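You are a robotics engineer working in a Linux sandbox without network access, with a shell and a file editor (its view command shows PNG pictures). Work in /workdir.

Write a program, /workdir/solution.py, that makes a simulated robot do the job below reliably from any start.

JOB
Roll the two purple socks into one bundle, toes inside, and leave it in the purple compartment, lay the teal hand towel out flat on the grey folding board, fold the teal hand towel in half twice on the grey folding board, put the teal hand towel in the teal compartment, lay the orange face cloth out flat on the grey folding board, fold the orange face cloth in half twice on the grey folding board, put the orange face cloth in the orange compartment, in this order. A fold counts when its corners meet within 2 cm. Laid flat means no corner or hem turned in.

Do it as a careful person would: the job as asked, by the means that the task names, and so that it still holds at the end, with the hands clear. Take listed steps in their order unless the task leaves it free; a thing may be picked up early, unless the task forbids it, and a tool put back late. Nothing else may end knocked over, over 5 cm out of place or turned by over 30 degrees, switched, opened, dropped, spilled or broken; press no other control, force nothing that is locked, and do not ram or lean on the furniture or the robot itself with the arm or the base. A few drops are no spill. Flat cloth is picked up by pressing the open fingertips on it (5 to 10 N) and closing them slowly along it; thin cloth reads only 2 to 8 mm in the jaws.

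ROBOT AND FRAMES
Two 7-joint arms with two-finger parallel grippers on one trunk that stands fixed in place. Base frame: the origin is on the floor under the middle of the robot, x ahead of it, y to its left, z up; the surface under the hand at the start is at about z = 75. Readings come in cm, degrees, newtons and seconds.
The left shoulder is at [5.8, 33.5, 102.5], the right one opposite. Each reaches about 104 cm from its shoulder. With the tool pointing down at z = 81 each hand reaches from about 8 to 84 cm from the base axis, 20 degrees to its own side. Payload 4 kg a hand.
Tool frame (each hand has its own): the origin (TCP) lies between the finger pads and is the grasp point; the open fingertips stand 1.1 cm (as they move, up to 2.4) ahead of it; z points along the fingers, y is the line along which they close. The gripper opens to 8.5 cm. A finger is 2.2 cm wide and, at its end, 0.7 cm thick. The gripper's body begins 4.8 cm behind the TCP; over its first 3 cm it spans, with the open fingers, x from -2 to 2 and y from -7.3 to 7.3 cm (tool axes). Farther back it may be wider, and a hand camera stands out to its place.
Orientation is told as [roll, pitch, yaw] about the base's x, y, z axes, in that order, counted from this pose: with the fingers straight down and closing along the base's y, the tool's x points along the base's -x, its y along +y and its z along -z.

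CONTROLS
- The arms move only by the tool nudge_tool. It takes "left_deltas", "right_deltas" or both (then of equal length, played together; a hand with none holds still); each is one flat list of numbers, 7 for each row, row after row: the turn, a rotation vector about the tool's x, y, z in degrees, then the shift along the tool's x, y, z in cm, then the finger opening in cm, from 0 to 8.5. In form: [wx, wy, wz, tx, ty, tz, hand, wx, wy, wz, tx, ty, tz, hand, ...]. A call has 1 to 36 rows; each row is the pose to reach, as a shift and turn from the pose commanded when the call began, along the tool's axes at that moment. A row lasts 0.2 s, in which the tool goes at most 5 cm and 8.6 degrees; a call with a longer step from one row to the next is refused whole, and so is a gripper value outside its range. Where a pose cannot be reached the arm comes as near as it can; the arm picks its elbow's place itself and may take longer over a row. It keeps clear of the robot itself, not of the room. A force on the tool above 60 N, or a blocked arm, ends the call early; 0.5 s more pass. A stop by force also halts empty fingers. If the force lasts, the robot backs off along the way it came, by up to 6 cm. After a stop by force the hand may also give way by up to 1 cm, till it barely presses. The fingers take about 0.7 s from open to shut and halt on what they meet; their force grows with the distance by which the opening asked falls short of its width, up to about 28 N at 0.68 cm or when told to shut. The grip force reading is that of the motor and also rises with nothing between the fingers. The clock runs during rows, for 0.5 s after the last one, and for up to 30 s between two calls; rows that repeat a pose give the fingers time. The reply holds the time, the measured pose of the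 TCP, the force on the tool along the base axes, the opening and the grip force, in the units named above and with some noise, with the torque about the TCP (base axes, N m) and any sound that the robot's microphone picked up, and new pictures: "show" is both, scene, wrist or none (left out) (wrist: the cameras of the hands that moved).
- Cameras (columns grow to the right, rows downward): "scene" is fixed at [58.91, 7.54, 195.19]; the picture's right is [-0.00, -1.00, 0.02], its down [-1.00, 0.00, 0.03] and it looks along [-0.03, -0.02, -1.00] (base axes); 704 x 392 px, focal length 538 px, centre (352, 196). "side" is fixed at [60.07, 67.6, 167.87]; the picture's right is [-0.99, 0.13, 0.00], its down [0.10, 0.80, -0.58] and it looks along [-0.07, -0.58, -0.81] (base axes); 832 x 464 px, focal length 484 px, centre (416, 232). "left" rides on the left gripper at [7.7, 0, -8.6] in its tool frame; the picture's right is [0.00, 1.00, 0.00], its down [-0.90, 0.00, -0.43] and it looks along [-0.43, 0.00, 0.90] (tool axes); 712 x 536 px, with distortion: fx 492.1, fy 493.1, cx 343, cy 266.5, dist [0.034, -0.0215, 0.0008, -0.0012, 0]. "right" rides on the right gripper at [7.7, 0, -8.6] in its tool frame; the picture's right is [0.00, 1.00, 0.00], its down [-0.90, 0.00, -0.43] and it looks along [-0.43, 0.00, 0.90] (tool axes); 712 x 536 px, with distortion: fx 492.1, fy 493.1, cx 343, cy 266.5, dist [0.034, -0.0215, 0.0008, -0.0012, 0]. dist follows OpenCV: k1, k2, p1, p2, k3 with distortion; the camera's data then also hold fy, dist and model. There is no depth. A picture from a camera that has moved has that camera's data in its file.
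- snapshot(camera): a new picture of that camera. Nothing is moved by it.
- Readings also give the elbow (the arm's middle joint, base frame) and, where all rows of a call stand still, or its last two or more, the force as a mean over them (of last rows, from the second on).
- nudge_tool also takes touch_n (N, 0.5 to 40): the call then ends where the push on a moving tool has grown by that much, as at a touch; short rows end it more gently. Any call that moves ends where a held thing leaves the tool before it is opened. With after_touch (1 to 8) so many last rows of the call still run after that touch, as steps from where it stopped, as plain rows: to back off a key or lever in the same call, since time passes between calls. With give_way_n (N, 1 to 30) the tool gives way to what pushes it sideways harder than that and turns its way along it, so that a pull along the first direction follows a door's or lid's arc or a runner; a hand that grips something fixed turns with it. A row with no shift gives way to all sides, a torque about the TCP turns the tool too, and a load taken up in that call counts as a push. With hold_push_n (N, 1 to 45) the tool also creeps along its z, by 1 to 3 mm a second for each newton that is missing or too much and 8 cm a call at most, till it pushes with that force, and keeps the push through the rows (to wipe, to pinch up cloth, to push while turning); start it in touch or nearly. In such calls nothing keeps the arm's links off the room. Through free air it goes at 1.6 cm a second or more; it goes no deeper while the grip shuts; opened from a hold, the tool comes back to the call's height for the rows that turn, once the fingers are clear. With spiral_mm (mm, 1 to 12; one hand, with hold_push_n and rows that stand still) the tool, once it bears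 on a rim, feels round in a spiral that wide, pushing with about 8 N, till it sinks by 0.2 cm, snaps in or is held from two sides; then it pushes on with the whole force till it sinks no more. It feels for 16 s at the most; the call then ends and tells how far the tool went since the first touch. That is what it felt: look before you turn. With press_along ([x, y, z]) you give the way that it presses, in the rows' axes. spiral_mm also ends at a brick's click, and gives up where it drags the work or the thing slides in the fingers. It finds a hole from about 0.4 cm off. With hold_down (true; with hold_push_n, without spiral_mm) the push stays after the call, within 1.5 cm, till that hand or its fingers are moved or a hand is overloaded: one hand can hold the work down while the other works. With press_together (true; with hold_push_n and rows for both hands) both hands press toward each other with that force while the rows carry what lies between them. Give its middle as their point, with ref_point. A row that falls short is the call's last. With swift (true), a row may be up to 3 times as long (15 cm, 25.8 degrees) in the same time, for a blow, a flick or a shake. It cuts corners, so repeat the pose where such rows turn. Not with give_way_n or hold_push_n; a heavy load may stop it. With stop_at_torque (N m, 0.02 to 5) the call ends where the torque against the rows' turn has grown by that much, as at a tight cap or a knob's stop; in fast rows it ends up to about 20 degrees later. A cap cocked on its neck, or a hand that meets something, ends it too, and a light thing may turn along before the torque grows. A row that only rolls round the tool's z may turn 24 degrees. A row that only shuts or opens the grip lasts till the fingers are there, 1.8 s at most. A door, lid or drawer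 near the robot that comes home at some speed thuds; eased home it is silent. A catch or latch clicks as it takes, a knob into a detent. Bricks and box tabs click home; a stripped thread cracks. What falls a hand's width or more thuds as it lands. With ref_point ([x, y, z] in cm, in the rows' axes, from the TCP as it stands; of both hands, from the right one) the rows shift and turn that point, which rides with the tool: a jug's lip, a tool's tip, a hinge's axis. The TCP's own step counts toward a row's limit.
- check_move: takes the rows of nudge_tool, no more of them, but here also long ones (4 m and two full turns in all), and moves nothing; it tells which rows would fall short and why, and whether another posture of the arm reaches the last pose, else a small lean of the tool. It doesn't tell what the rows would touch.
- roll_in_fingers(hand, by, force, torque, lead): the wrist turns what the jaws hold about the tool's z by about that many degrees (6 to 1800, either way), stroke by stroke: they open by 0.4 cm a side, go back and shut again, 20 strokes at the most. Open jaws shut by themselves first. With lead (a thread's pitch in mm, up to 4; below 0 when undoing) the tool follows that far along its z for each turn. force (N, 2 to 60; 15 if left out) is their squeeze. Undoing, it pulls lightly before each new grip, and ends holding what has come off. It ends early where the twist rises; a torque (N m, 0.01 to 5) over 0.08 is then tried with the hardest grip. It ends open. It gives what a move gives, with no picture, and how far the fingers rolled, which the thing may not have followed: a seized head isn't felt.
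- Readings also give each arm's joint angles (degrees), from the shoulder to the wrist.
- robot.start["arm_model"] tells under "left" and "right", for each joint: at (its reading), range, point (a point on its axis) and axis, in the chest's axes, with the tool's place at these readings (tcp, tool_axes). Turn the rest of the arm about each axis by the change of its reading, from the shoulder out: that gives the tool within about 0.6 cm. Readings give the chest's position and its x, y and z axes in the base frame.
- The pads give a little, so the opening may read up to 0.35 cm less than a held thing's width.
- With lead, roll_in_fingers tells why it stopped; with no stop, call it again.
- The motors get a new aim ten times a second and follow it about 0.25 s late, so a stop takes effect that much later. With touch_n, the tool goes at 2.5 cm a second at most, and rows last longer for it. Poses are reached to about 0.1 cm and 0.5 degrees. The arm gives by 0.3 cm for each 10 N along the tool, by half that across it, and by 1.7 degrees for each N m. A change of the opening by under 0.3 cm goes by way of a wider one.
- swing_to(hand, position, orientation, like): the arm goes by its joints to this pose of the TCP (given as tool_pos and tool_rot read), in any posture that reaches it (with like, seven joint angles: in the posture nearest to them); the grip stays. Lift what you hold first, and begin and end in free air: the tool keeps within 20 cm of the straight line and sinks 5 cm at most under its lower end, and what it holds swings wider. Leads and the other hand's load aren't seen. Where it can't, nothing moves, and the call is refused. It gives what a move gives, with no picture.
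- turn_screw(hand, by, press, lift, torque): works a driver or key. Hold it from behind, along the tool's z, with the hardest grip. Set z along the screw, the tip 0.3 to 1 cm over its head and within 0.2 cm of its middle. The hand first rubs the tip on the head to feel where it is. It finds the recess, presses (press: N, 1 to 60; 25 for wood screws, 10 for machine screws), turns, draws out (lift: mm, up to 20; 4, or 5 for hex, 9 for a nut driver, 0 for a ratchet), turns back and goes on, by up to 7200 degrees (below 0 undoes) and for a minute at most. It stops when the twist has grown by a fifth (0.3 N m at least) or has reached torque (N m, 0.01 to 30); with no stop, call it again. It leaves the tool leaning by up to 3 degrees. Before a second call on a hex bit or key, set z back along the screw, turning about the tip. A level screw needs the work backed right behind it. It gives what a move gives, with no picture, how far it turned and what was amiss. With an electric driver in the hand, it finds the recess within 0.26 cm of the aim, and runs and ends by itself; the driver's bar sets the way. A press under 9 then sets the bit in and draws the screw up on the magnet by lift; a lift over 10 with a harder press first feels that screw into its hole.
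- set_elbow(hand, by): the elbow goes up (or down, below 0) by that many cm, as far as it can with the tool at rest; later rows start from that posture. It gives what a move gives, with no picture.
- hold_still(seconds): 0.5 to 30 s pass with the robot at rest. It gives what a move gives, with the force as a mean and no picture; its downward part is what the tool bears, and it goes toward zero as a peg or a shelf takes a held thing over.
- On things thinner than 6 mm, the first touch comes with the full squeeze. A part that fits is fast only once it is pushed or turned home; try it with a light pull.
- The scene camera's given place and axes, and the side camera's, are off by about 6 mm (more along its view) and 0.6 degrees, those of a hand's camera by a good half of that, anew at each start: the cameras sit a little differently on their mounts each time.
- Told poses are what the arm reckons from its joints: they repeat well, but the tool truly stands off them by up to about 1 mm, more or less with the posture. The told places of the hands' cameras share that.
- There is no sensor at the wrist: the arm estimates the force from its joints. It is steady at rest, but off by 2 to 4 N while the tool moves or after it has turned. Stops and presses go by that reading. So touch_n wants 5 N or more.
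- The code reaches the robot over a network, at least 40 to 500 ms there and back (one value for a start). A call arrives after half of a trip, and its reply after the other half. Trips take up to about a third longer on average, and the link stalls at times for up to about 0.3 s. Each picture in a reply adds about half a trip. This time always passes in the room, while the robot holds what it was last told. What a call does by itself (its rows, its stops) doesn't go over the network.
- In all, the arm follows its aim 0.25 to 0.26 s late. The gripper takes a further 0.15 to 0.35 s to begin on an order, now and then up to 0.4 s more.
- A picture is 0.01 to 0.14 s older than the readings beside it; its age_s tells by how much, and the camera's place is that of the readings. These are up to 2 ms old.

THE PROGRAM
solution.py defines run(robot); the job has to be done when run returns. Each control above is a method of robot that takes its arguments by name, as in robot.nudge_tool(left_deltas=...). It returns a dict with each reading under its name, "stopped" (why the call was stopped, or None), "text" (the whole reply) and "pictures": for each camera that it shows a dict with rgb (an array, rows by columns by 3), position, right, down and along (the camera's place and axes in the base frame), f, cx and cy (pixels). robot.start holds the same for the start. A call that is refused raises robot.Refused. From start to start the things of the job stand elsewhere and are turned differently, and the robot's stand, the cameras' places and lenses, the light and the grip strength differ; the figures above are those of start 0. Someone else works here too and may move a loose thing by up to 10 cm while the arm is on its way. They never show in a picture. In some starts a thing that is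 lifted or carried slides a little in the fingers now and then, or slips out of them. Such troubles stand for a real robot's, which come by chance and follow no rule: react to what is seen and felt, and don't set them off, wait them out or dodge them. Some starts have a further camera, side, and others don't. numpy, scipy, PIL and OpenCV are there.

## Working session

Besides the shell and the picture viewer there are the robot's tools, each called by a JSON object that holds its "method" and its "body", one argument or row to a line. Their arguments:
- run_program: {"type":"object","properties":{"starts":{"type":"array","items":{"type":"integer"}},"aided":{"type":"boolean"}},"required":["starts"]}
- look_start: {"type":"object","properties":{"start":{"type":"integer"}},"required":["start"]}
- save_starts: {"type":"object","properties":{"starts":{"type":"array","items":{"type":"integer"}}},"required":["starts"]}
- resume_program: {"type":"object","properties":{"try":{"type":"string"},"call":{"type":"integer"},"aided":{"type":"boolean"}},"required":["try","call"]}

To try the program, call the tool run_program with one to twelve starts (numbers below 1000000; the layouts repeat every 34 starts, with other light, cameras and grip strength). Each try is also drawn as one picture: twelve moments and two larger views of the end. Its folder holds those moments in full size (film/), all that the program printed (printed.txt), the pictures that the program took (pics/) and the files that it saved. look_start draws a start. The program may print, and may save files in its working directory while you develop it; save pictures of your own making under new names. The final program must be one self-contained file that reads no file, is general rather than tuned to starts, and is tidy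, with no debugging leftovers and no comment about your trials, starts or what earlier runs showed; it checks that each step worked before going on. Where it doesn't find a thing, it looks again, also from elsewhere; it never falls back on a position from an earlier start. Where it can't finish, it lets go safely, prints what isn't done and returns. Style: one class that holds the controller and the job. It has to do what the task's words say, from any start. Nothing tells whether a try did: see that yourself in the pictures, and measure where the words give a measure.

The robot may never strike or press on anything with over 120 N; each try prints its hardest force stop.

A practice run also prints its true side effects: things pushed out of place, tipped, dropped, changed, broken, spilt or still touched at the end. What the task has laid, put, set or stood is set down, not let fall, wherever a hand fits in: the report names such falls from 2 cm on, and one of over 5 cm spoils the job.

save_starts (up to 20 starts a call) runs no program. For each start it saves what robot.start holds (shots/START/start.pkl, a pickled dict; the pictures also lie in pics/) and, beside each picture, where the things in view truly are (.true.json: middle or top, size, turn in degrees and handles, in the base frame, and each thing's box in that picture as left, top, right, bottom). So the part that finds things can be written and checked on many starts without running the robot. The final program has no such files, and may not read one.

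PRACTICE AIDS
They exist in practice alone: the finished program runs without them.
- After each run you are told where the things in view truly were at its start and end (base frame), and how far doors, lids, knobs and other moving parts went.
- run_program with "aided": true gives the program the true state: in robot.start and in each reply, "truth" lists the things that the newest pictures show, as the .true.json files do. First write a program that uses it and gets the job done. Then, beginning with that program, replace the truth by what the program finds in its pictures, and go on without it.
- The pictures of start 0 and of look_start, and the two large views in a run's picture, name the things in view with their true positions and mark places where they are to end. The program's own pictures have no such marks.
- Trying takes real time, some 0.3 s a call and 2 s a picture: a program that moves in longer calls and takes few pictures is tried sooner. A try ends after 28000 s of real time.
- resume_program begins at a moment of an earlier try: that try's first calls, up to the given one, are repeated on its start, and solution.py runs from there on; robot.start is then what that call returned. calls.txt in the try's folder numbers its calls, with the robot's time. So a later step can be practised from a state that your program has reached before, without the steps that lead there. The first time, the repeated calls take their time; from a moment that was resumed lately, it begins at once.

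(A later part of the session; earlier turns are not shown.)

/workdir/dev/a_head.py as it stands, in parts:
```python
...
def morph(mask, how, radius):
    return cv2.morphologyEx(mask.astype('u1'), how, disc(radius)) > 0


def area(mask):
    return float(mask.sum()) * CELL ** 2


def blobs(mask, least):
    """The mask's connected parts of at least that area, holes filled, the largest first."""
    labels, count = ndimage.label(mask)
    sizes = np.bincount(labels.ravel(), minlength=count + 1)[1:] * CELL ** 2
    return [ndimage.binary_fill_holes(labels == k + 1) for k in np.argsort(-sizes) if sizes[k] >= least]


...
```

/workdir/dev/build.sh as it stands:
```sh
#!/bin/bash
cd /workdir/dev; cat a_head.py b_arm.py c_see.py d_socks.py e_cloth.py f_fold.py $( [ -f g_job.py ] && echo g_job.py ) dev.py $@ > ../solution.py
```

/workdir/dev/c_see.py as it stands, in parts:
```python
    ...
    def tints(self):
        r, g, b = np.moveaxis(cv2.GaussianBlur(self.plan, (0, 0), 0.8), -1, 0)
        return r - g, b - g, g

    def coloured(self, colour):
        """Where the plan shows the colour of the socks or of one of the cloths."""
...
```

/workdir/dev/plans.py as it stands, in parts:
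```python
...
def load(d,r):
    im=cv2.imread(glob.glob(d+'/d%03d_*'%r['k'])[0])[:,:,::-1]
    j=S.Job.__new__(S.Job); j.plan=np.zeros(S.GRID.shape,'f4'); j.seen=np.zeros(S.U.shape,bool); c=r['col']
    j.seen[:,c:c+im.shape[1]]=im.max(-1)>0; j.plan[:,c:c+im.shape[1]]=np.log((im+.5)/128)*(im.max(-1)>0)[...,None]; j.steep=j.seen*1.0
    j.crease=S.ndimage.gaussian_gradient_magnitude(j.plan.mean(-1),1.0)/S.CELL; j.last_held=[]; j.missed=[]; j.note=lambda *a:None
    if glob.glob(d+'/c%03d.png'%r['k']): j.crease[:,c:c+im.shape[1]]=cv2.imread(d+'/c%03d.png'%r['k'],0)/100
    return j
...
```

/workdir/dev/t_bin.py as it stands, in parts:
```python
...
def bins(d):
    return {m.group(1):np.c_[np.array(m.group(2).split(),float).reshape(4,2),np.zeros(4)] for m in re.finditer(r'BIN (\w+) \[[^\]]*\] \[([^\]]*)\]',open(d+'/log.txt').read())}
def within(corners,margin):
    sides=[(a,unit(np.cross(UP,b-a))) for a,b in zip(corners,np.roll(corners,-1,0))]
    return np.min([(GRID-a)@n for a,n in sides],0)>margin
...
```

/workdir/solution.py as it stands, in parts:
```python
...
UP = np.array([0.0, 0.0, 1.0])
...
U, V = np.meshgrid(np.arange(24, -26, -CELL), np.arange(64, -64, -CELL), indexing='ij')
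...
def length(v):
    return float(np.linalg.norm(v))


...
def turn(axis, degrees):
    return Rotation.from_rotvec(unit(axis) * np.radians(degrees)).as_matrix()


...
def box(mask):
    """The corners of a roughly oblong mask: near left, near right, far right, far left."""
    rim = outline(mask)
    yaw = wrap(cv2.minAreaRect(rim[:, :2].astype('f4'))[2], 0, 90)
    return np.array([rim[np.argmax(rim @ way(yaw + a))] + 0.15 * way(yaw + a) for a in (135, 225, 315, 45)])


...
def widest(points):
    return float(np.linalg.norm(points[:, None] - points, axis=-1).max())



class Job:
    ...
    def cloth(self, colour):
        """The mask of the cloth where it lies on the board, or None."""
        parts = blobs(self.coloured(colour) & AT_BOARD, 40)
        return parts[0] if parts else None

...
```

```bash
cd /workdir/dev; cat ana10.py; echo -----; cat ana11.py; echo -----; cat plans.py; echo ----; cat t_stack.py; ls /workdir/runs | tail -30; ls /workdir/runs/011_start5*/ | grep sstow | head
```

```text
import sys,json,glob,numpy as np
from ana3 import episodes,spread,f
R=[]
for d,E in episodes(sys.argv[1:]):
    name=d[-2:]+E[0]['what'][0]+'%03d'%E[0]['k']; P=E[1]['P']
    T=[x for x in E if x['stage']=='f2']; pi=[x for x in T if x['tag']=='pinched']; pu=[x for x in T if x['tag']=='put']; af=[x for x in T if x['tag']=='at']
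    if not(pi and pu and af): continue
    b=[x for x in E if x['stage']=='f1'][-1]['c']; pi,pu,af=pi[-1],pu[0],af[0]; h='left'
    if not pi['opening'][h]<3: continue
    n=b[0]-b[3]; n[2]=0; n/=np.linalg.norm(n); a=np.cross([0,0,1],n)
    L=lambda q:np.array([q@a,-q@n])
    g=np.array(pi['tips'][h]); q=np.array(pu['tips'][h])
    o4,o3=L(b[3]-g),L(b[2]-g); e4,e3=L(af['c'][3]-q),L(af['c'][2]-q)
    r4=e4-o4*[1,-1]; r3=e3-o3*[1,-1]; R.append(np.r_[r4,r3])
    print(name,P['second']['aside'],'yaw %3.0f'%(np.degrees(np.arctan2(n[1],n[0]))+90),'off4',f(o4),'off3',f(o3),'res4',f(r4),'res3',f(r3),'L1 moved',f(L(af['c'][0]-b[0])),'L2',f(L(af['c'][1]-b[1])),'goal',f(L(q-b[0])),'o%.2f'%pu['opening'][h], 'put4',f(L(pu['c'][3]-q)),'z%.1f'%af['c'][3,2])
print(np.mean(R,0),np.std(R,0))
-----
import sys,json,glob,numpy as np
from ana3 import episodes,spread,f
R=[]
for d,E in episodes(sys.argv[1:]):
    name=d[-2:]+E[0]['what'][0]+'%03d'%E[0]['k']; P=E[1]['P']
    T=[x for x in E if x['stage']=='f1']; pi=[x for x in T if x['tag']=='pinched']; pu=[x for x in T if x['tag']=='put']; af=[x for x in T if x['tag']=='look']
    if not(pi and pu and af): print(name,'--'); continue
    b=E[0]['c']; pi,pu,af=pi[-1],pu[0],af[0]
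    for h,far,near in (('left',2,3),('right',1,0)):
        a=b[far]-b[near]; a[2]=0; a/=np.linalg.norm(a); n=np.cross([0,0,1],a)*(1 if h=='left' else -1)
        L=lambda q:np.array([q@a,q@n,q[2]])
        g=np.array(pi['tips'][h]); q=np.array(pu['tips'][h])
        o=L(b[far]-g); e=L(af['c'][far]-q); r=(e-o*[-1,1,0])[:2]
        R.append((name[2],r[0],name,h[0],'far u %4.1f'%b[far][0],'off',f(o[:2]),'pin',f(L(pi['c'][far]-g)),'o%.2f %.2f'%(pi['opening'][h],pu['opening'][h]),'put',f(L(pu['c'][far]-q)),'z%.1f'%q[2],'res',f(r),'z%.1f'%af['c'][far][2],'base moved',f(L(af['c'][near]-b[near])[:2]),'err %.1f'%((af['c'][far]-af['c'][near])@a)))
for r in sorted(R): print(*r[2:])
-----
import sys,json,glob,cv2,numpy as np,types,importlib
sys.path.insert(0,'/workdir')
import solution as S
def load(d,r):
    im=cv2.imread(glob.glob(d+'/d%03d_*'%r['k'])[0])[:,:,::-1]
    j=S.Job.__new__(S.Job); j.plan=np.zeros(S.GRID.shape,'f4'); j.seen=np.zeros(S.U.shape,bool); c=r['col']
    j.seen[:,c:c+im.shape[1]]=im.max(-1)>0; j.plan[:,c:c+im.shape[1]]=np.log((im+.5)/128)*(im.max(-1)>0)[...,None]; j.steep=j.seen*1.0
    j.crease=S.ndimage.gaussian_gradient_magnitude(j.plan.mean(-1),1.0)/S.CELL; j.last_held=[]; j.missed=[]; j.note=lambda *a:None
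    if glob.glob(d+'/c%03d.png'%r['k']): j.crease[:,c:c+im.shape[1]]=cv2.imread(d+'/c%03d.png'%r['k'],0)/100
    return j
def each(dirs,stages,tags=('look',)):
    for d in dirs:
        last=None
        for r in map(json.loads,open(d+'/data.jsonl')):
            if r['stage'] in stages and r['tag'] in tags and r['true']:
                c=np.array(r['true'][0]['c'])
                if last is not None and np.abs(c-last).max()<.4: continue
                last=c; yield d,r,load(d,r),c
----
from plans import *
from solution import *
ims=[]
for d in sorted(glob.glob('/workdir/runs/%s_start*'%sys.argv[1])):
    R=[r for r in map(json.loads,open(d+'/data.jsonl')) if 'col' in r]
    S=[r for r in R if r['stage']=='stack']; W=[r for r in R if r['stage']=='sstow']
    a=blobs(load(d,S[0]).coloured('purple')&AT_BOARD,120); b=blobs(load(d,S[-1]).coloured('purple')&AT_BOARD,120)
    lower=min(a,key=lambda m:U[m].mean()); away=ndimage.distance_transform_edt(~lower)*CELL*b[0]
    o=[d[-2:],len(S),[round(area(m)) for m in a],[round(area(m)) for m in b],'away %.1f'%away.max()]
    for r in W:
        j=load(d,r); m=j.coloured('purple')&(AT_BOARD if r is not W[-1] else ~AT_BOARD); p=blobs(m,20)
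        if p and r is not W[-1]: o+=[round(area(p[0])),np.round(cv2.minAreaRect(outline(p[0])[:,:2].astype('f4'))[1],1)]
        ims.append(cv2.resize(cv2.imread(glob.glob(d+'/d%03d_*'%r['k'])[0]),(324,300)))
    ims.append(cv2.resize(cv2.imread(glob.glob(d+'/d%03d_*'%S[-1]['k'])[0]),(324,300)))
    print(*o)
while len(ims)%6: ims.append(ims[0]*0)
cv2.imwrite('/workdir/pics/m.jpg',np.vstack([np.hstack(ims[i:i+6]) for i in range(0,min(len(ims),18),6)]))
011_start46
011_start47
011_start48
011_start49
011_start52
011_start53
012_start54
012_start55
012_start56
012_start57
012_start58
012_start59
012_start60
012_start61
012_start62
012_start63
012_start64
012_start65
013_start66
013_start67
013_start68
013_start69
013_start70
013_start71
013_start73
013_start74
013_start75
013_start76
013_start77
013_start78
d005_sstowat.png
d006_sstowat.png
d005_sstowat.png
d006_sstowat.png
```

```bash
cd /workdir/dev; python3 ana10.py 013 | tail -45; cat mont.py
```

```text
66o018 3.0 yaw   0 off4 (-3.0, 3.6) off3 (-3.6, 2.9) res4 (-0.2, 0.3) res3 ( 0.5,-1.3) L1 moved (-0.0,-0.1) L2 (-0.3,-0.3) goal ( 2.9, 2.7) o0.68 put4 (-2.9, 1.1) z2.3
66o055 3.0 yaw  -4 off4 (-3.0, 3.4) off3 (-3.2, 1.8) res4 (-0.4, 2.0) res3 ( 0.3,-0.8) L1 moved ( 0.0, 0.0) L2 (-0.1,-0.0) goal ( 3.2, 2.9) o0.52 put4 (-2.2, 0.1) z2.4
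67t010 4.5 yaw   2 off4 (-5.2, 3.8) off3 (-4.7, 3.0) res4 (-0.0, 1.8) res3 ( 0.5,-0.4) L1 moved (-0.1, 0.0) L2 (-0.3, 0.0) goal ( 3.6, 2.3) o0.48 put4 (-4.5,-1.4) z1.6
67t026 4.5 yaw  -5 off4 (-5.1, 3.1) off3 (-4.4, 2.3) res4 (-0.2, 0.7) res3 ( 0.0,-1.5) L1 moved (-0.1,-0.0) L2 (-0.1,-0.1) goal ( 5.0, 1.3) o0.59 put4 (-3.7, 2.7) z2.7
67t050 4.5 yaw   2 off4 (-4.8, 3.5) off3 (-4.7, 2.5) res4 (-0.0, 0.7) res3 (-0.0,-1.3) L1 moved (-0.0,-0.1) L2 (-0.9,-0.2) goal ( 4.2, 2.5) o0.63 put4 (-3.9, 2.3) z2.7
68o017 4.5 yaw   1 off4 (-4.7, 3.6) off3 (-5.0, 2.6) res4 (-0.3, 0.8) res3 ( 0.5,-1.5) L1 moved (-0.1, 0.0) L2 (-0.2,-0.1) goal ( 4.7, 2.4) o0.75 put4 (-3.9, 2.1) z2.6
69t011 4.5 yaw  -2 off4 (-5.5, 3.4) off3 (-4.5, 2.5) res4 ( 0.2, 0.2) res3 ( 0.8,-1.7) L1 moved (-0.2,-0.0) L2 (-0.1,-0.0) goal ( 4.6, 2.1) o0.72 put4 (-3.1,-2.2) z1.6
69t042 4.5 yaw  -1 off4 (-4.8, 3.4) off3 (-3.9, 2.2) res4 ( 0.0, 0.5) res3 ( 0.0,-0.7) L1 moved (-0.1,-0.0) L2 ( 0.1,-0.1) goal ( 4.8, 1.4) o0.60 put4 (-3.9, 2.1) z2.5
70o008 3.0 yaw  -1 off4 (-3.8, 3.3) off3 (-3.4, 2.7) res4 ( 0.7, 0.2) res3 ( 0.6,-1.4) L1 moved ( 0.0,-0.1) L2 (-0.2,-0.1) goal ( 3.6, 2.3) o0.76 put4 (-2.8, 1.5) z2.1
70o029 3.0 yaw   1 off4 (-1.3, 3.8) off3 (-3.3, 2.9) res4 ( 0.3, 0.9) res3 (-0.2,-0.3) L1 moved ( 0.0, 0.0) L2 (-0.1, 0.0) goal ( 1.4, 3.2) o0.72 put4 (-0.2, 0.1) z3.1
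70o058 4.5 yaw  -4 off4 (-4.4, 3.5) off3 (-5.3, 2.2) res4 ( 0.2, 0.4) res3 ( 0.6,-1.7) L1 moved (-0.0, 0.1) L2 ( 0.0,-0.2) goal ( 5.0, 2.0) o0.65 put4 (-2.1, 1.8) z2.8
71o008 4.5 yaw   2 off4 (-4.7, 3.5) off3 (-5.1, 3.0) res4 (-1.5, 1.1) res3 ( 0.2,-1.4) L1 moved ( 0.0, 0.0) L2 (-0.4,-0.1) goal ( 4.5, 2.8) o0.72 put4 (-3.8, 3.3) z1.9
71o039 3.0 yaw   2 off4 (-3.1, 3.4) off3 (-3.4, 2.7) res4 (-0.1, 0.7) res3 (-0.1,-1.5) L1 moved ( 0.1,-0.1) L2 (-0.5,-0.2) goal ( 2.8, 2.9) o0.64 put4 (-2.4, 1.5) z2.2
73o037 3.0 yaw  -2 off4 (-3.3, 3.3) off3 (-3.4, 2.3) res4 (-0.2, 1.4) res3 (-0.0,-1.4) L1 moved (-0.2,-0.2) L2 (-0.1,-0.2) goal ( 3.1, 2.5) o0.73 put4 (-2.4, 0.6) z3.4
73o053 3.0 yaw  -3 off4 (-3.6, 3.6) off3 (-3.2, 2.4) res4 (-0.7, 1.8) res3 (-0.1,-0.5) L1 moved ( 0.0,-0.1) L2 ( 0.1,-0.3) goal ( 3.3, 2.3) o0.63 put4 (-3.0, 0.5) z2.1
74t008 3.0 yaw  -2 off4 (-3.7, 3.6) off3 (-3.0, 2.6) res4 ( 0.2, 0.2) res3 ( 0.4,-1.4) L1 moved (-0.3,-0.1) L2 (-0.1,-0.0) goal ( 3.6, 1.6) o0.76 put4 (-3.5, 0.8) z2.4
74t034 3.0 yaw   1 off4 (-3.3, 3.6) off3 (-3.3, 2.4) res4 ( 0.1, 0.4) res3 (-0.1,-1.3) L1 moved (-0.1,-0.1) L2 (-0.2, 0.0) goal ( 3.5, 2.3) o0.71 put4 (-2.1, 1.5) z2.6
75t009 3.0 yaw  -1 off4 (-4.0, 3.7) off3 (-3.7, 2.4) res4 ( 0.0, 0.6) res3 ( 0.5,-1.4) L1 moved (-0.2,-0.1) L2 (-0.3,-0.1) goal ( 2.8, 2.6) o0.59 put4 (-3.9, 0.5) z2.2
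75t028 3.0 yaw  -3 off4 (-3.5, 3.4) off3 (-3.0, 2.4) res4 (-0.1, 0.4) res3 ( 0.1,-1.2) L1 moved ( 0.0, 0.0) L2 ( 0.0,-0.1) goal ( 3.9, 1.9) o0.63 put4 (-3.1, 1.1) z2.8
76o010 4.5 yaw  -1 off4 (-4.4, 3.6) off3 (-4.6, 2.5) res4 (-0.3, 0.7) res3 (-0.2,-1.7) L1 moved (-0.1,-0.0) L2 (-0.2,-0.5) goal ( 4.2, 2.5) o0.65 put4 (-2.3, 0.5) z2.4
76o037 4.5 yaw  -1 off4 (-4.1, 3.7) off3 (-4.8, 3.1) res4 ( 0.4, 0.9) res3 ( 0.8,-1.4) L1 moved ( 0.0,-0.1) L2 (-0.2,-0.0) goal ( 4.5, 2.7) o0.65 put4 (-2.8, 1.4) z3.5
77t008 4.5 yaw  -0 off4 (-5.3, 3.5) off3 (-4.3, 2.5) res4 (-0.3, 2.0) res3 ( 0.1,-0.5) L1 moved (-0.2,-0.1) L2 ( 0.0,-0.1) goal ( 5.2, 1.6) o0.65 put4 (-4.3,-1.2) z2.1
78o008 3.0 yaw   4 off4 (-2.8, 3.8) off3 (-3.4, 2.8) res4 ( 0.1, 1.1) res3 ( 1.0,-1.1) L1 moved ( 0.1,-0.0) L2 (-0.2,-0.2) goal ( 3.1, 2.6) o0.73 put4 (-1.7, 1.0) z2.3
78o027 3.0 yaw  -6 off4 (-3.1, 3.6) off3 (-3.7, 1.4) res4 ( 0.4, 0.9) res3 ( 0.5,-1.6) L1 moved ( 0.0, 0.0) L2 ( 0.0, 0.0) goal ( 3.8, 1.4) o0.65 put4 (-2.6,-0.2) z1.9
78o052 4.5 yaw  -3 off4 (-4.2, 3.7) off3 (-4.8, 2.3) res4 ( 0.3, 0.5) res3 ( 0.3,-1.3) L1 moved ( 0.0, 0.0) L2 (-0.1,-0.1) goal ( 4.6, 2.6) o0.68 put4 (-3.4, 1.3) z2.6
[-0.   0.9  0.3 -1.2] [ 0.4  0.5  0.3  0.4]
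import sys,cv2,numpy as np,glob,os
def mont(files,out,cols=3,w=470):
    ims=[]
    for f in files:
        im=cv2.imread(f); h=int(w*0.753)
        s=min(w/im.shape[1],h/im.shape[0]); r=cv2.resize(im,None,fx=s,fy=s,interpolation=cv2.INTER_AREA)
        c=np.zeros((h,w,3),np.uint8); c[:r.shape[0],:r.shape[1]]=r[:h,:w]
        cv2.putText(c,os.path.basename(f)[:-4],(4,16),0,0.55,(0,255,255),2); ims.append(c)
    while len(ims)%cols: ims.append(ims[0]*0)
    cv2.imwrite(out,np.vstack([np.hstack(ims[i:i+cols]) for i in range(0,len(ims),cols)]),[cv2.IMWRITE_JPEG_QUALITY,90])
if __name__=='__main__':
    cols=int(sys.argv[1]); w=int(sys.argv[2])
    mont(sys.argv[3:],'/workdir/pics/m.jpg',cols,w)
```

```bash
cd /workdir/dev; ./build.sh e10.py; python3 t_stack.py 011
```

```text
40 2 [350, 348] [401] away 2.6 114 [10.7 13.5]
41 2 [344, 344] [367] away 1.6 92 [ 9.9 11.4]
42 2 [348, 347] [384] away 1.9 99 [11.4 10.5]
43 2 [346, 346] [375] away 1.5 106 [11.8 10.7]
44 2 [349, 348] [405] away 2.8 105 [ 9.8 13.6]
45 2 [346, 345] [393] away 2.3 101 [ 9.9 12.4]
46 2 [348, 347] [393] away 2.3 105 [10.4 12. ]
47 2 [350, 349] [404] away 2.6 111 [ 9.9 13.4]
48 2 [346, 346] [379] away 2.0 100 [10.5 12.4]
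49 2 [349, 348] [387] away 2.2
52 2 [348, 346] [402] away 2.3 119 [12.6 12.8]
53 2 [348, 346] [397] away 2.4 128 [11.3 13.4]
```

View /workdir/pics/m.jpg

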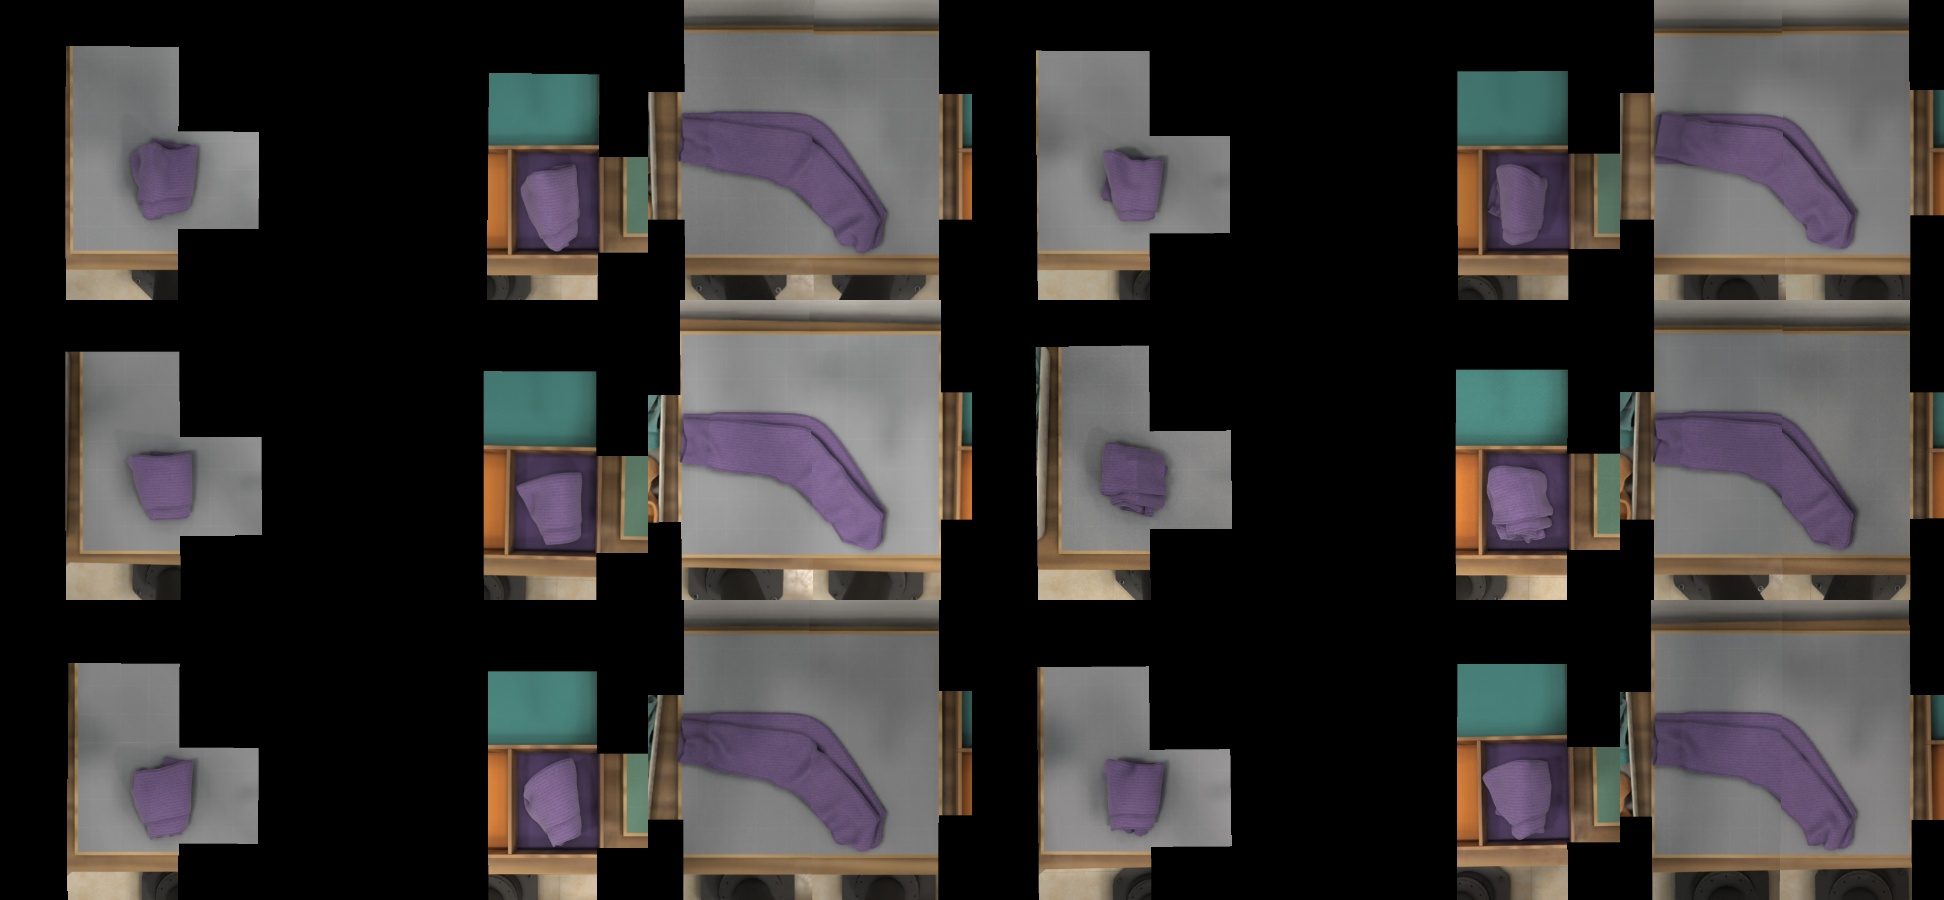

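```bash
cd /workdir/dev; cat > t_bin2.py <<'E'
from t_bin import *
TINT={'purple':(0.21,0.34),'teal':(-0.44,-0.05),'orange':(0.41,-0.55)}
def contents(j,col,walls,tol):
    red,blue,light=j.tints(); r,b=TINT[col]
    depth=(red*r+blue*b)/(r*r+b*b); pale=light-1.5*depth
    inside=within(walls,0.3)&j.coloured(col)
    if area(inside)<100: return None
    lev=np.percentile(pale[inside],75)
    parts=blobs(morph(inside&(pale>lev-tol),cv2.MORPH_OPEN,.35),30)
    m=parts[0] if parts else inside
    return m,pale-lev,np.median(depth[m]),np.percentile(pale[inside],[5,20,50,90])-lev,area(inside)
ims={c:[] for c in TINT}
for d in sorted(glob.glob('/workdir/runs/01[12]_start*')):
    R=[r for r in map(json.loads,open(d+'/data.jsonl')) if 'col' in r]; B=bins(d)
    for r in R:
        if r['tag']!='at' or r['col']<700: continue
        j=load(d,r)
        for col in TINT:
            if col not in B or area(within(B[col],0.3)&j.seen)<0.95*area(within(B[col],0.3)): continue
            o=contents(j,col,B[col],{'teal':.36,'orange':.6,'purple':.5}[col])
            if o is None: continue
            m,p,dep,pc,a=o
            print(col,d[-2:],r['k'],r['stage'],'area %.0f/%.0f depth %.2f'%(area(m),a,dep),np.round(pc,2))
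            if dep<1.2:
                im=np.repeat(np.clip(170+p*130,0,255).astype('u1')[...,None],3,2); im[m&~morph(m,cv2.MORPH_ERODE,.1)]=(0,0,255); y=60 if col=='teal' else 235; ims[col].append(im[y:y+210,880:1220].copy())
A=ims['purple'][:5]+ims['teal'][:10]+ims['orange'][:10]
while len(A)%5: A.append(A[0]*0)
cv2.imwrite('/workdir/pics/m.jpg',np.vstack([np.hstack(A[i:i+5]) for i in range(0,len(A),5)]))
E
python3 t_bin2.py > /tmp/o.txt; for c in purple teal orange; do grep ^$c /tmp/o.txt | sort -k8 -n | awk '{printf "%s:%s:%s ", $4,$6,$8}'; echo; echo; done; grep sstow /tmp/o.txt | grep ^purple
```

```text
area:depth:[-0.23 area:depth:[-0.25 area:depth:[-0.26 area:depth:[-0.26 area:depth:[-0.2 area:depth:[-0.2 area:depth:[-0.21 area:depth:[-0.21 area:depth:[-0.2 area:depth:[-0.2 area:depth:[-0.26 area:depth:[-0.24 area:depth:[-0.24 area:depth:[-0.22 area:depth:[-0.25 area:depth:[-0.24 area:depth:[-0.3 area:depth:[-0.3 area:depth:[-0.24 area:depth:[-0.24 area:depth:[-0.29 area:depth:[-0.29 area:depth:[-0.23 area:depth:[-0.23 area:depth:[-0.18 area:depth:[-0.19 area:depth:[-0.26 area:depth:[-0.24 area:depth:[-0.19 area:depth:[-0.19 area:depth:[-0.31 area:depth:[-0.31 area:depth:[-0.33 area:depth:[-0.3 area:depth:[-0.23 area:depth:[-0.22 area:depth:[-0.23 area:depth:[-0.23 area:depth:[-0.29 area:depth:[-0.29 area:depth:[-0.23 area:depth:[-0.23 area:depth:[-0.23 area:depth:[-0.23 area:depth:[-0.23 area:depth:[-0.23 area:depth:[-0.3 area:depth:[-0.3 sstow:104/199:0.93 sstow:94/198:0.94 stow:99/199:0.95 sstow:117/203:0.95 stow:101/202:0.95 sstow:95/203:0.96 stow:93/198:0.98 sstow:101/199:0.98 sstow:99/199:0.99 sstow:112/204:0.99 sstow:109/204:0.99 sstow:100/196:0.99 sstow:109/199:0.99 stow:104/199:0.99 stow:95/203:1.00 stow:104/199:1.01 stow:100/197:1.01 stow:100/199:1.02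 stow:106/204:1.02 stow:99/193:1.02 sstow:107/199:1.03 stow:106/204:1.05 stow:200/203:1.32 stow:199/203:1.33 stow:197/199:1.33 stow:195/196:1.33 stow:200/203:1.34 stow:197/199:1.34 stow:190/199:1.34 stow:191/199:1.34 

area:depth:[-0.23 area:depth:[-0.25 area:depth:[-0.21 area:depth:[-0.2 area:depth:[-0.22 area:depth:[-0.31 area:depth:[-0.22 area:depth:[-0.22 area:depth:[-0.18 area:depth:[-0.31 area:depth:[-0.28 area:depth:[-0.22 area:depth:[-0.21 area:depth:[-0.28 area:depth:[-0.25 area:depth:[-0.23 area:depth:[-0.29 area:depth:[-0.21 area:depth:[-0.38 area:depth:[-0.29 area:depth:[-0.24 area:depth:[-0.3 area:depth:[-0.24 area:depth:[-0.34 stow:225/467:0.93 stow:215/465:0.96 stow:233/468:0.96 stow:219/465:0.96 stow:274/469:0.96 stow:276/469:0.96 stow:226/464:0.97 stow:237/461:0.98 stow:220/469:0.98 stow:231/462:0.98 stow:242/467:0.99 stow:241/451:0.99 stow:282/465:0.99 stow:251/464:0.99 stow:279/465:0.99 stow:254/465:0.99 stow:299/465:0.99 stow:237/466:1.00 stow:252/467:1.00 stow:269/464:1.01 stow:255/460:1.03 stow:267/460:1.05 

area:depth:[-0.48 area:depth:[-0.48 area:depth:[-0.55 area:depth:[-0.55 area:depth:[-0.35 area:depth:[-0.34 area:depth:[-0.44 area:depth:[-0.44 area:depth:[-0.43 area:depth:[-0.43 area:depth:[-0.31 area:depth:[-0.3 area:depth:[-0.46 area:depth:[-0.45 area:depth:[-0.46 area:depth:[-0.46 area:depth:[-0.42 area:depth:[-0.42 area:depth:[-0.39 area:depth:[-0.38 area:depth:[-0.47 area:depth:[-0.47 area:depth:[-0.42 area:depth:[-0.42 area:depth:[-0.56 area:depth:[-0.55 area:depth:[-0.67 area:depth:[-0.67 area:depth:[-0.45 area:depth:[-0.45 area:depth:[-0.61 area:depth:[-0.61 area:depth:[-0.34 area:depth:[-0.33 area:depth:[-0.39 area:depth:[-0.39 area:depth:[-0.32 area:depth:[-0.33 area:depth:[-0.37 area:depth:[-0.36 area:depth:[-0.39 area:depth:[-0.39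 area:depth:[-0.31 area:depth:[-0.31 area:depth:[-0.38 area:depth:[-0.36 area:depth:[-0.44 area:depth:[-0.43 stow:124/228:0.93 stow:138/235:0.93 stow:137/231:0.94 stow:158/233:0.94 stow:157/229:0.94 stow:128/224:0.95 stow:93/204:0.95 stow:138/228:0.96 stow:150/231:0.97 stow:139/239:0.99 stow:121/232:0.99 stow:151/228:1.00 stow:141/240:1.01 stow:169/244:1.01 stow:167/245:1.01 stow:160/243:1.01 stow:143/242:1.02 stow:161/245:1.02 stow:166/245:1.03 stow:217/246:1.24 stow:230/247:1.25 stow:219/246:1.25 stow:239/246:1.27 stow:242/246:1.28 stow:232/242:1.31 stow:234/240:1.32 stow:239/246:1.33 stow:235/243:1.33 stow:238/246:1.33 stow:239/246:1.33 stow:234/241:1.34 stow:231/239:1.34 stow:234/243:1.34 stow:235/243:1.34 stow:236/241:1.35 stow:231/239:1.35 stow:240/246:1.35 stow:241/249:1.36 stow:240/246:1.37 stow:237/243:1.37 stow:243/243:1.40 

purple 40 6 sstow area 104/199 depth 0.93 [-1.24 -1.02 -0.19  0.11]
purple 41 6 sstow area 94/198 depth 0.94 [-1.22 -1.   -0.65  0.23]
purple 42 6 sstow area 99/199 depth 0.99 [-1.19 -0.94 -0.53  0.07]
purple 43 6 sstow area 112/204 depth 0.99 [-1.21 -0.99 -0.15  0.1 ]
purple 44 6 sstow area 101/199 depth 0.98 [-1.17 -0.95 -0.3   0.12]
purple 45 6 sstow area 109/204 depth 0.99 [-1.21 -0.98 -0.2   0.13]
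purple 46 6 sstow area 95/203 depth 0.96 [-1.15 -1.01 -0.81  0.11]
purple 47 6 sstow area 107/199 depth 1.03 [-1.16 -0.96 -0.14  0.12]
purple 48 6 sstow area 100/196 depth 0.99 [-1.41 -1.02 -0.33  0.08]
purple 52 6 sstow area 117/203 depth 0.95 [-1.19 -0.98 -0.13  0.09]
purple 53 6 sstow area 109/199 depth 0.99 [-1.02 -0.84 -0.24  0.09]
```

View /workdir/pics/m.jpg

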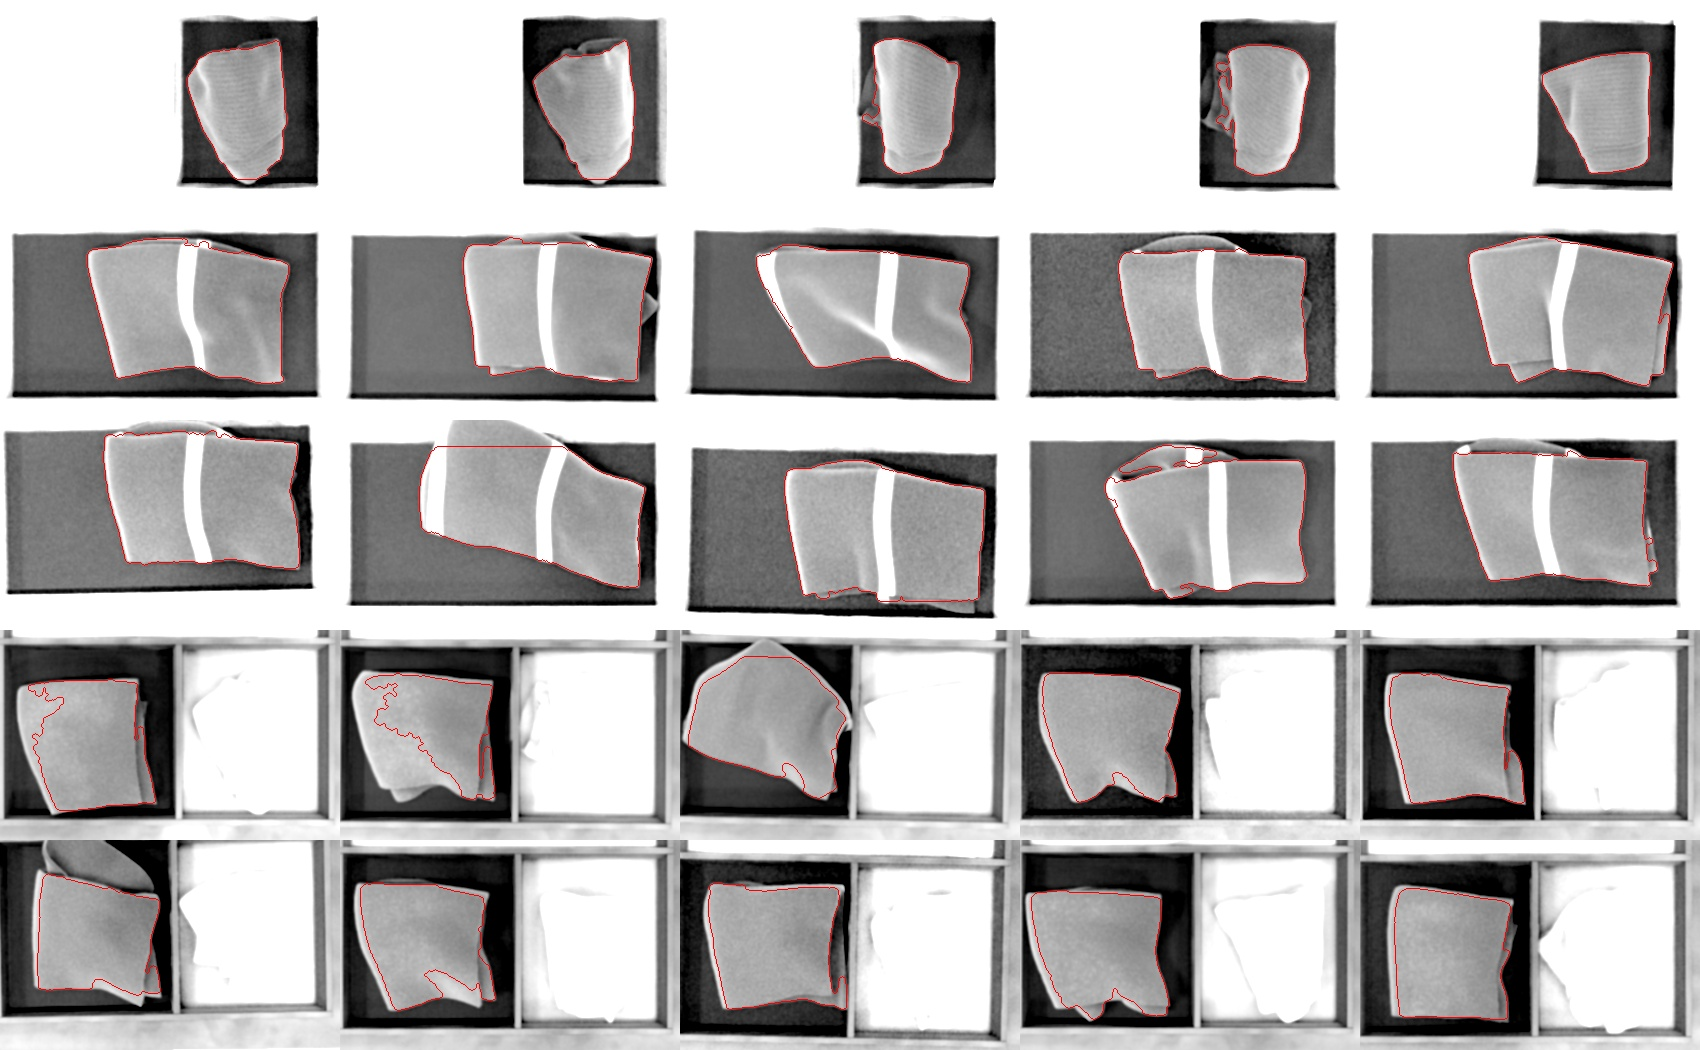

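```bash
cd /workdir/dev; cat > ana12.py <<'E'
from plans import *
from solution import *
for d in sorted(glob.glob('/workdir/runs/013_start*')):
    R=list(map(json.loads,open(d+'/data.jsonl')))
    for i,r in enumerate(R):
        if r['tag']!='before' or r['W']['kind']!='diag': continue
        g=[x for x in R[i:i+8] if x['tag']=='goal']; a=[x for x in R[i:i+8] if x['tag']=='at']
        if not g or not a: continue
        j=load(d,a[0]); m=j.cloth(r['what'])
        if m is None: continue
        B=box(m); P=np.array(r['packet']); T=turn(UP,g[0]['twist']); exp=np.array(g[0]['goal'])+(P-np.array(r['spot']))@T.T
        c=np.array(a[0]['true'][0]['c'])
        with np.printoptions(precision=1,suppress=True,linewidth=200): print(d[-2:],r['what'][0],r['W']['depth'],r['W']['tilt'],r['W']['height'],r['W']['finish'],(B-exp)[:,:2].ravel(),'size %.1f %.1f'%(length(B[0]-B[1]),length(B[1]-B[2])),'ext u %.1f %.1f'%(U[m].min()-exp[:,0].min(),U[m].max()-exp[:,0].max()),'v %.1f %.1f'%(V[m].min()-exp[:,1].min(),V[m].max()-exp[:,1].max()),'sp %.1f'%widest(c*[1,1,0]))
E
python3 ana12.py
```

```text
66 o 5.4 0 2.6 none [-0.4  0.3  0.7  0.2  1.2  0.8 -0.5  0.8] size 13.7 11.7 ext u -0.6 0.7 v 0.3 0.5 sp 2.7
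71 o 6.4 20 2.6 sweep [-0.2 -0.2  1.4  0.5  1.9  1.5 -0.4  1. ] size 12.0 12.1 ext u -0.2 1.7 v 0.7 1.3 sp 1.4
71 o 6.4 0 1.6 none [-0.5  3.7  3.  -1.1  4.6  2.3  1.4  0.9] size 12.0 11.8 ext u 2.1 1.9 v 0.4 2.8 sp 2.4
75 t 5.4 20 1.6 none [ 2.5  0.7  0.6  0.7  0.2  1.7  7.5 -6.7] size 18.5 11.6 ext u 0.4 7.6 v 0.9 2.1 sp 21.4
76 o 6.4 0 2.6 none [ 2.   2.   0.6  0.2  0.3  0.5  0.7 -0.4] size 14.2 11.7 ext u -0.1 0.7 v 0.1 2.0 sp 2.5
78 o 5.4 0 1.6 none [ 5.1  4.7  0.6  3.1  0.4 -0.7  3.6 -1.3] size 13.7 11.2 ext u 0.7 3.5 v -0.6 4.0 sp 6.1
```

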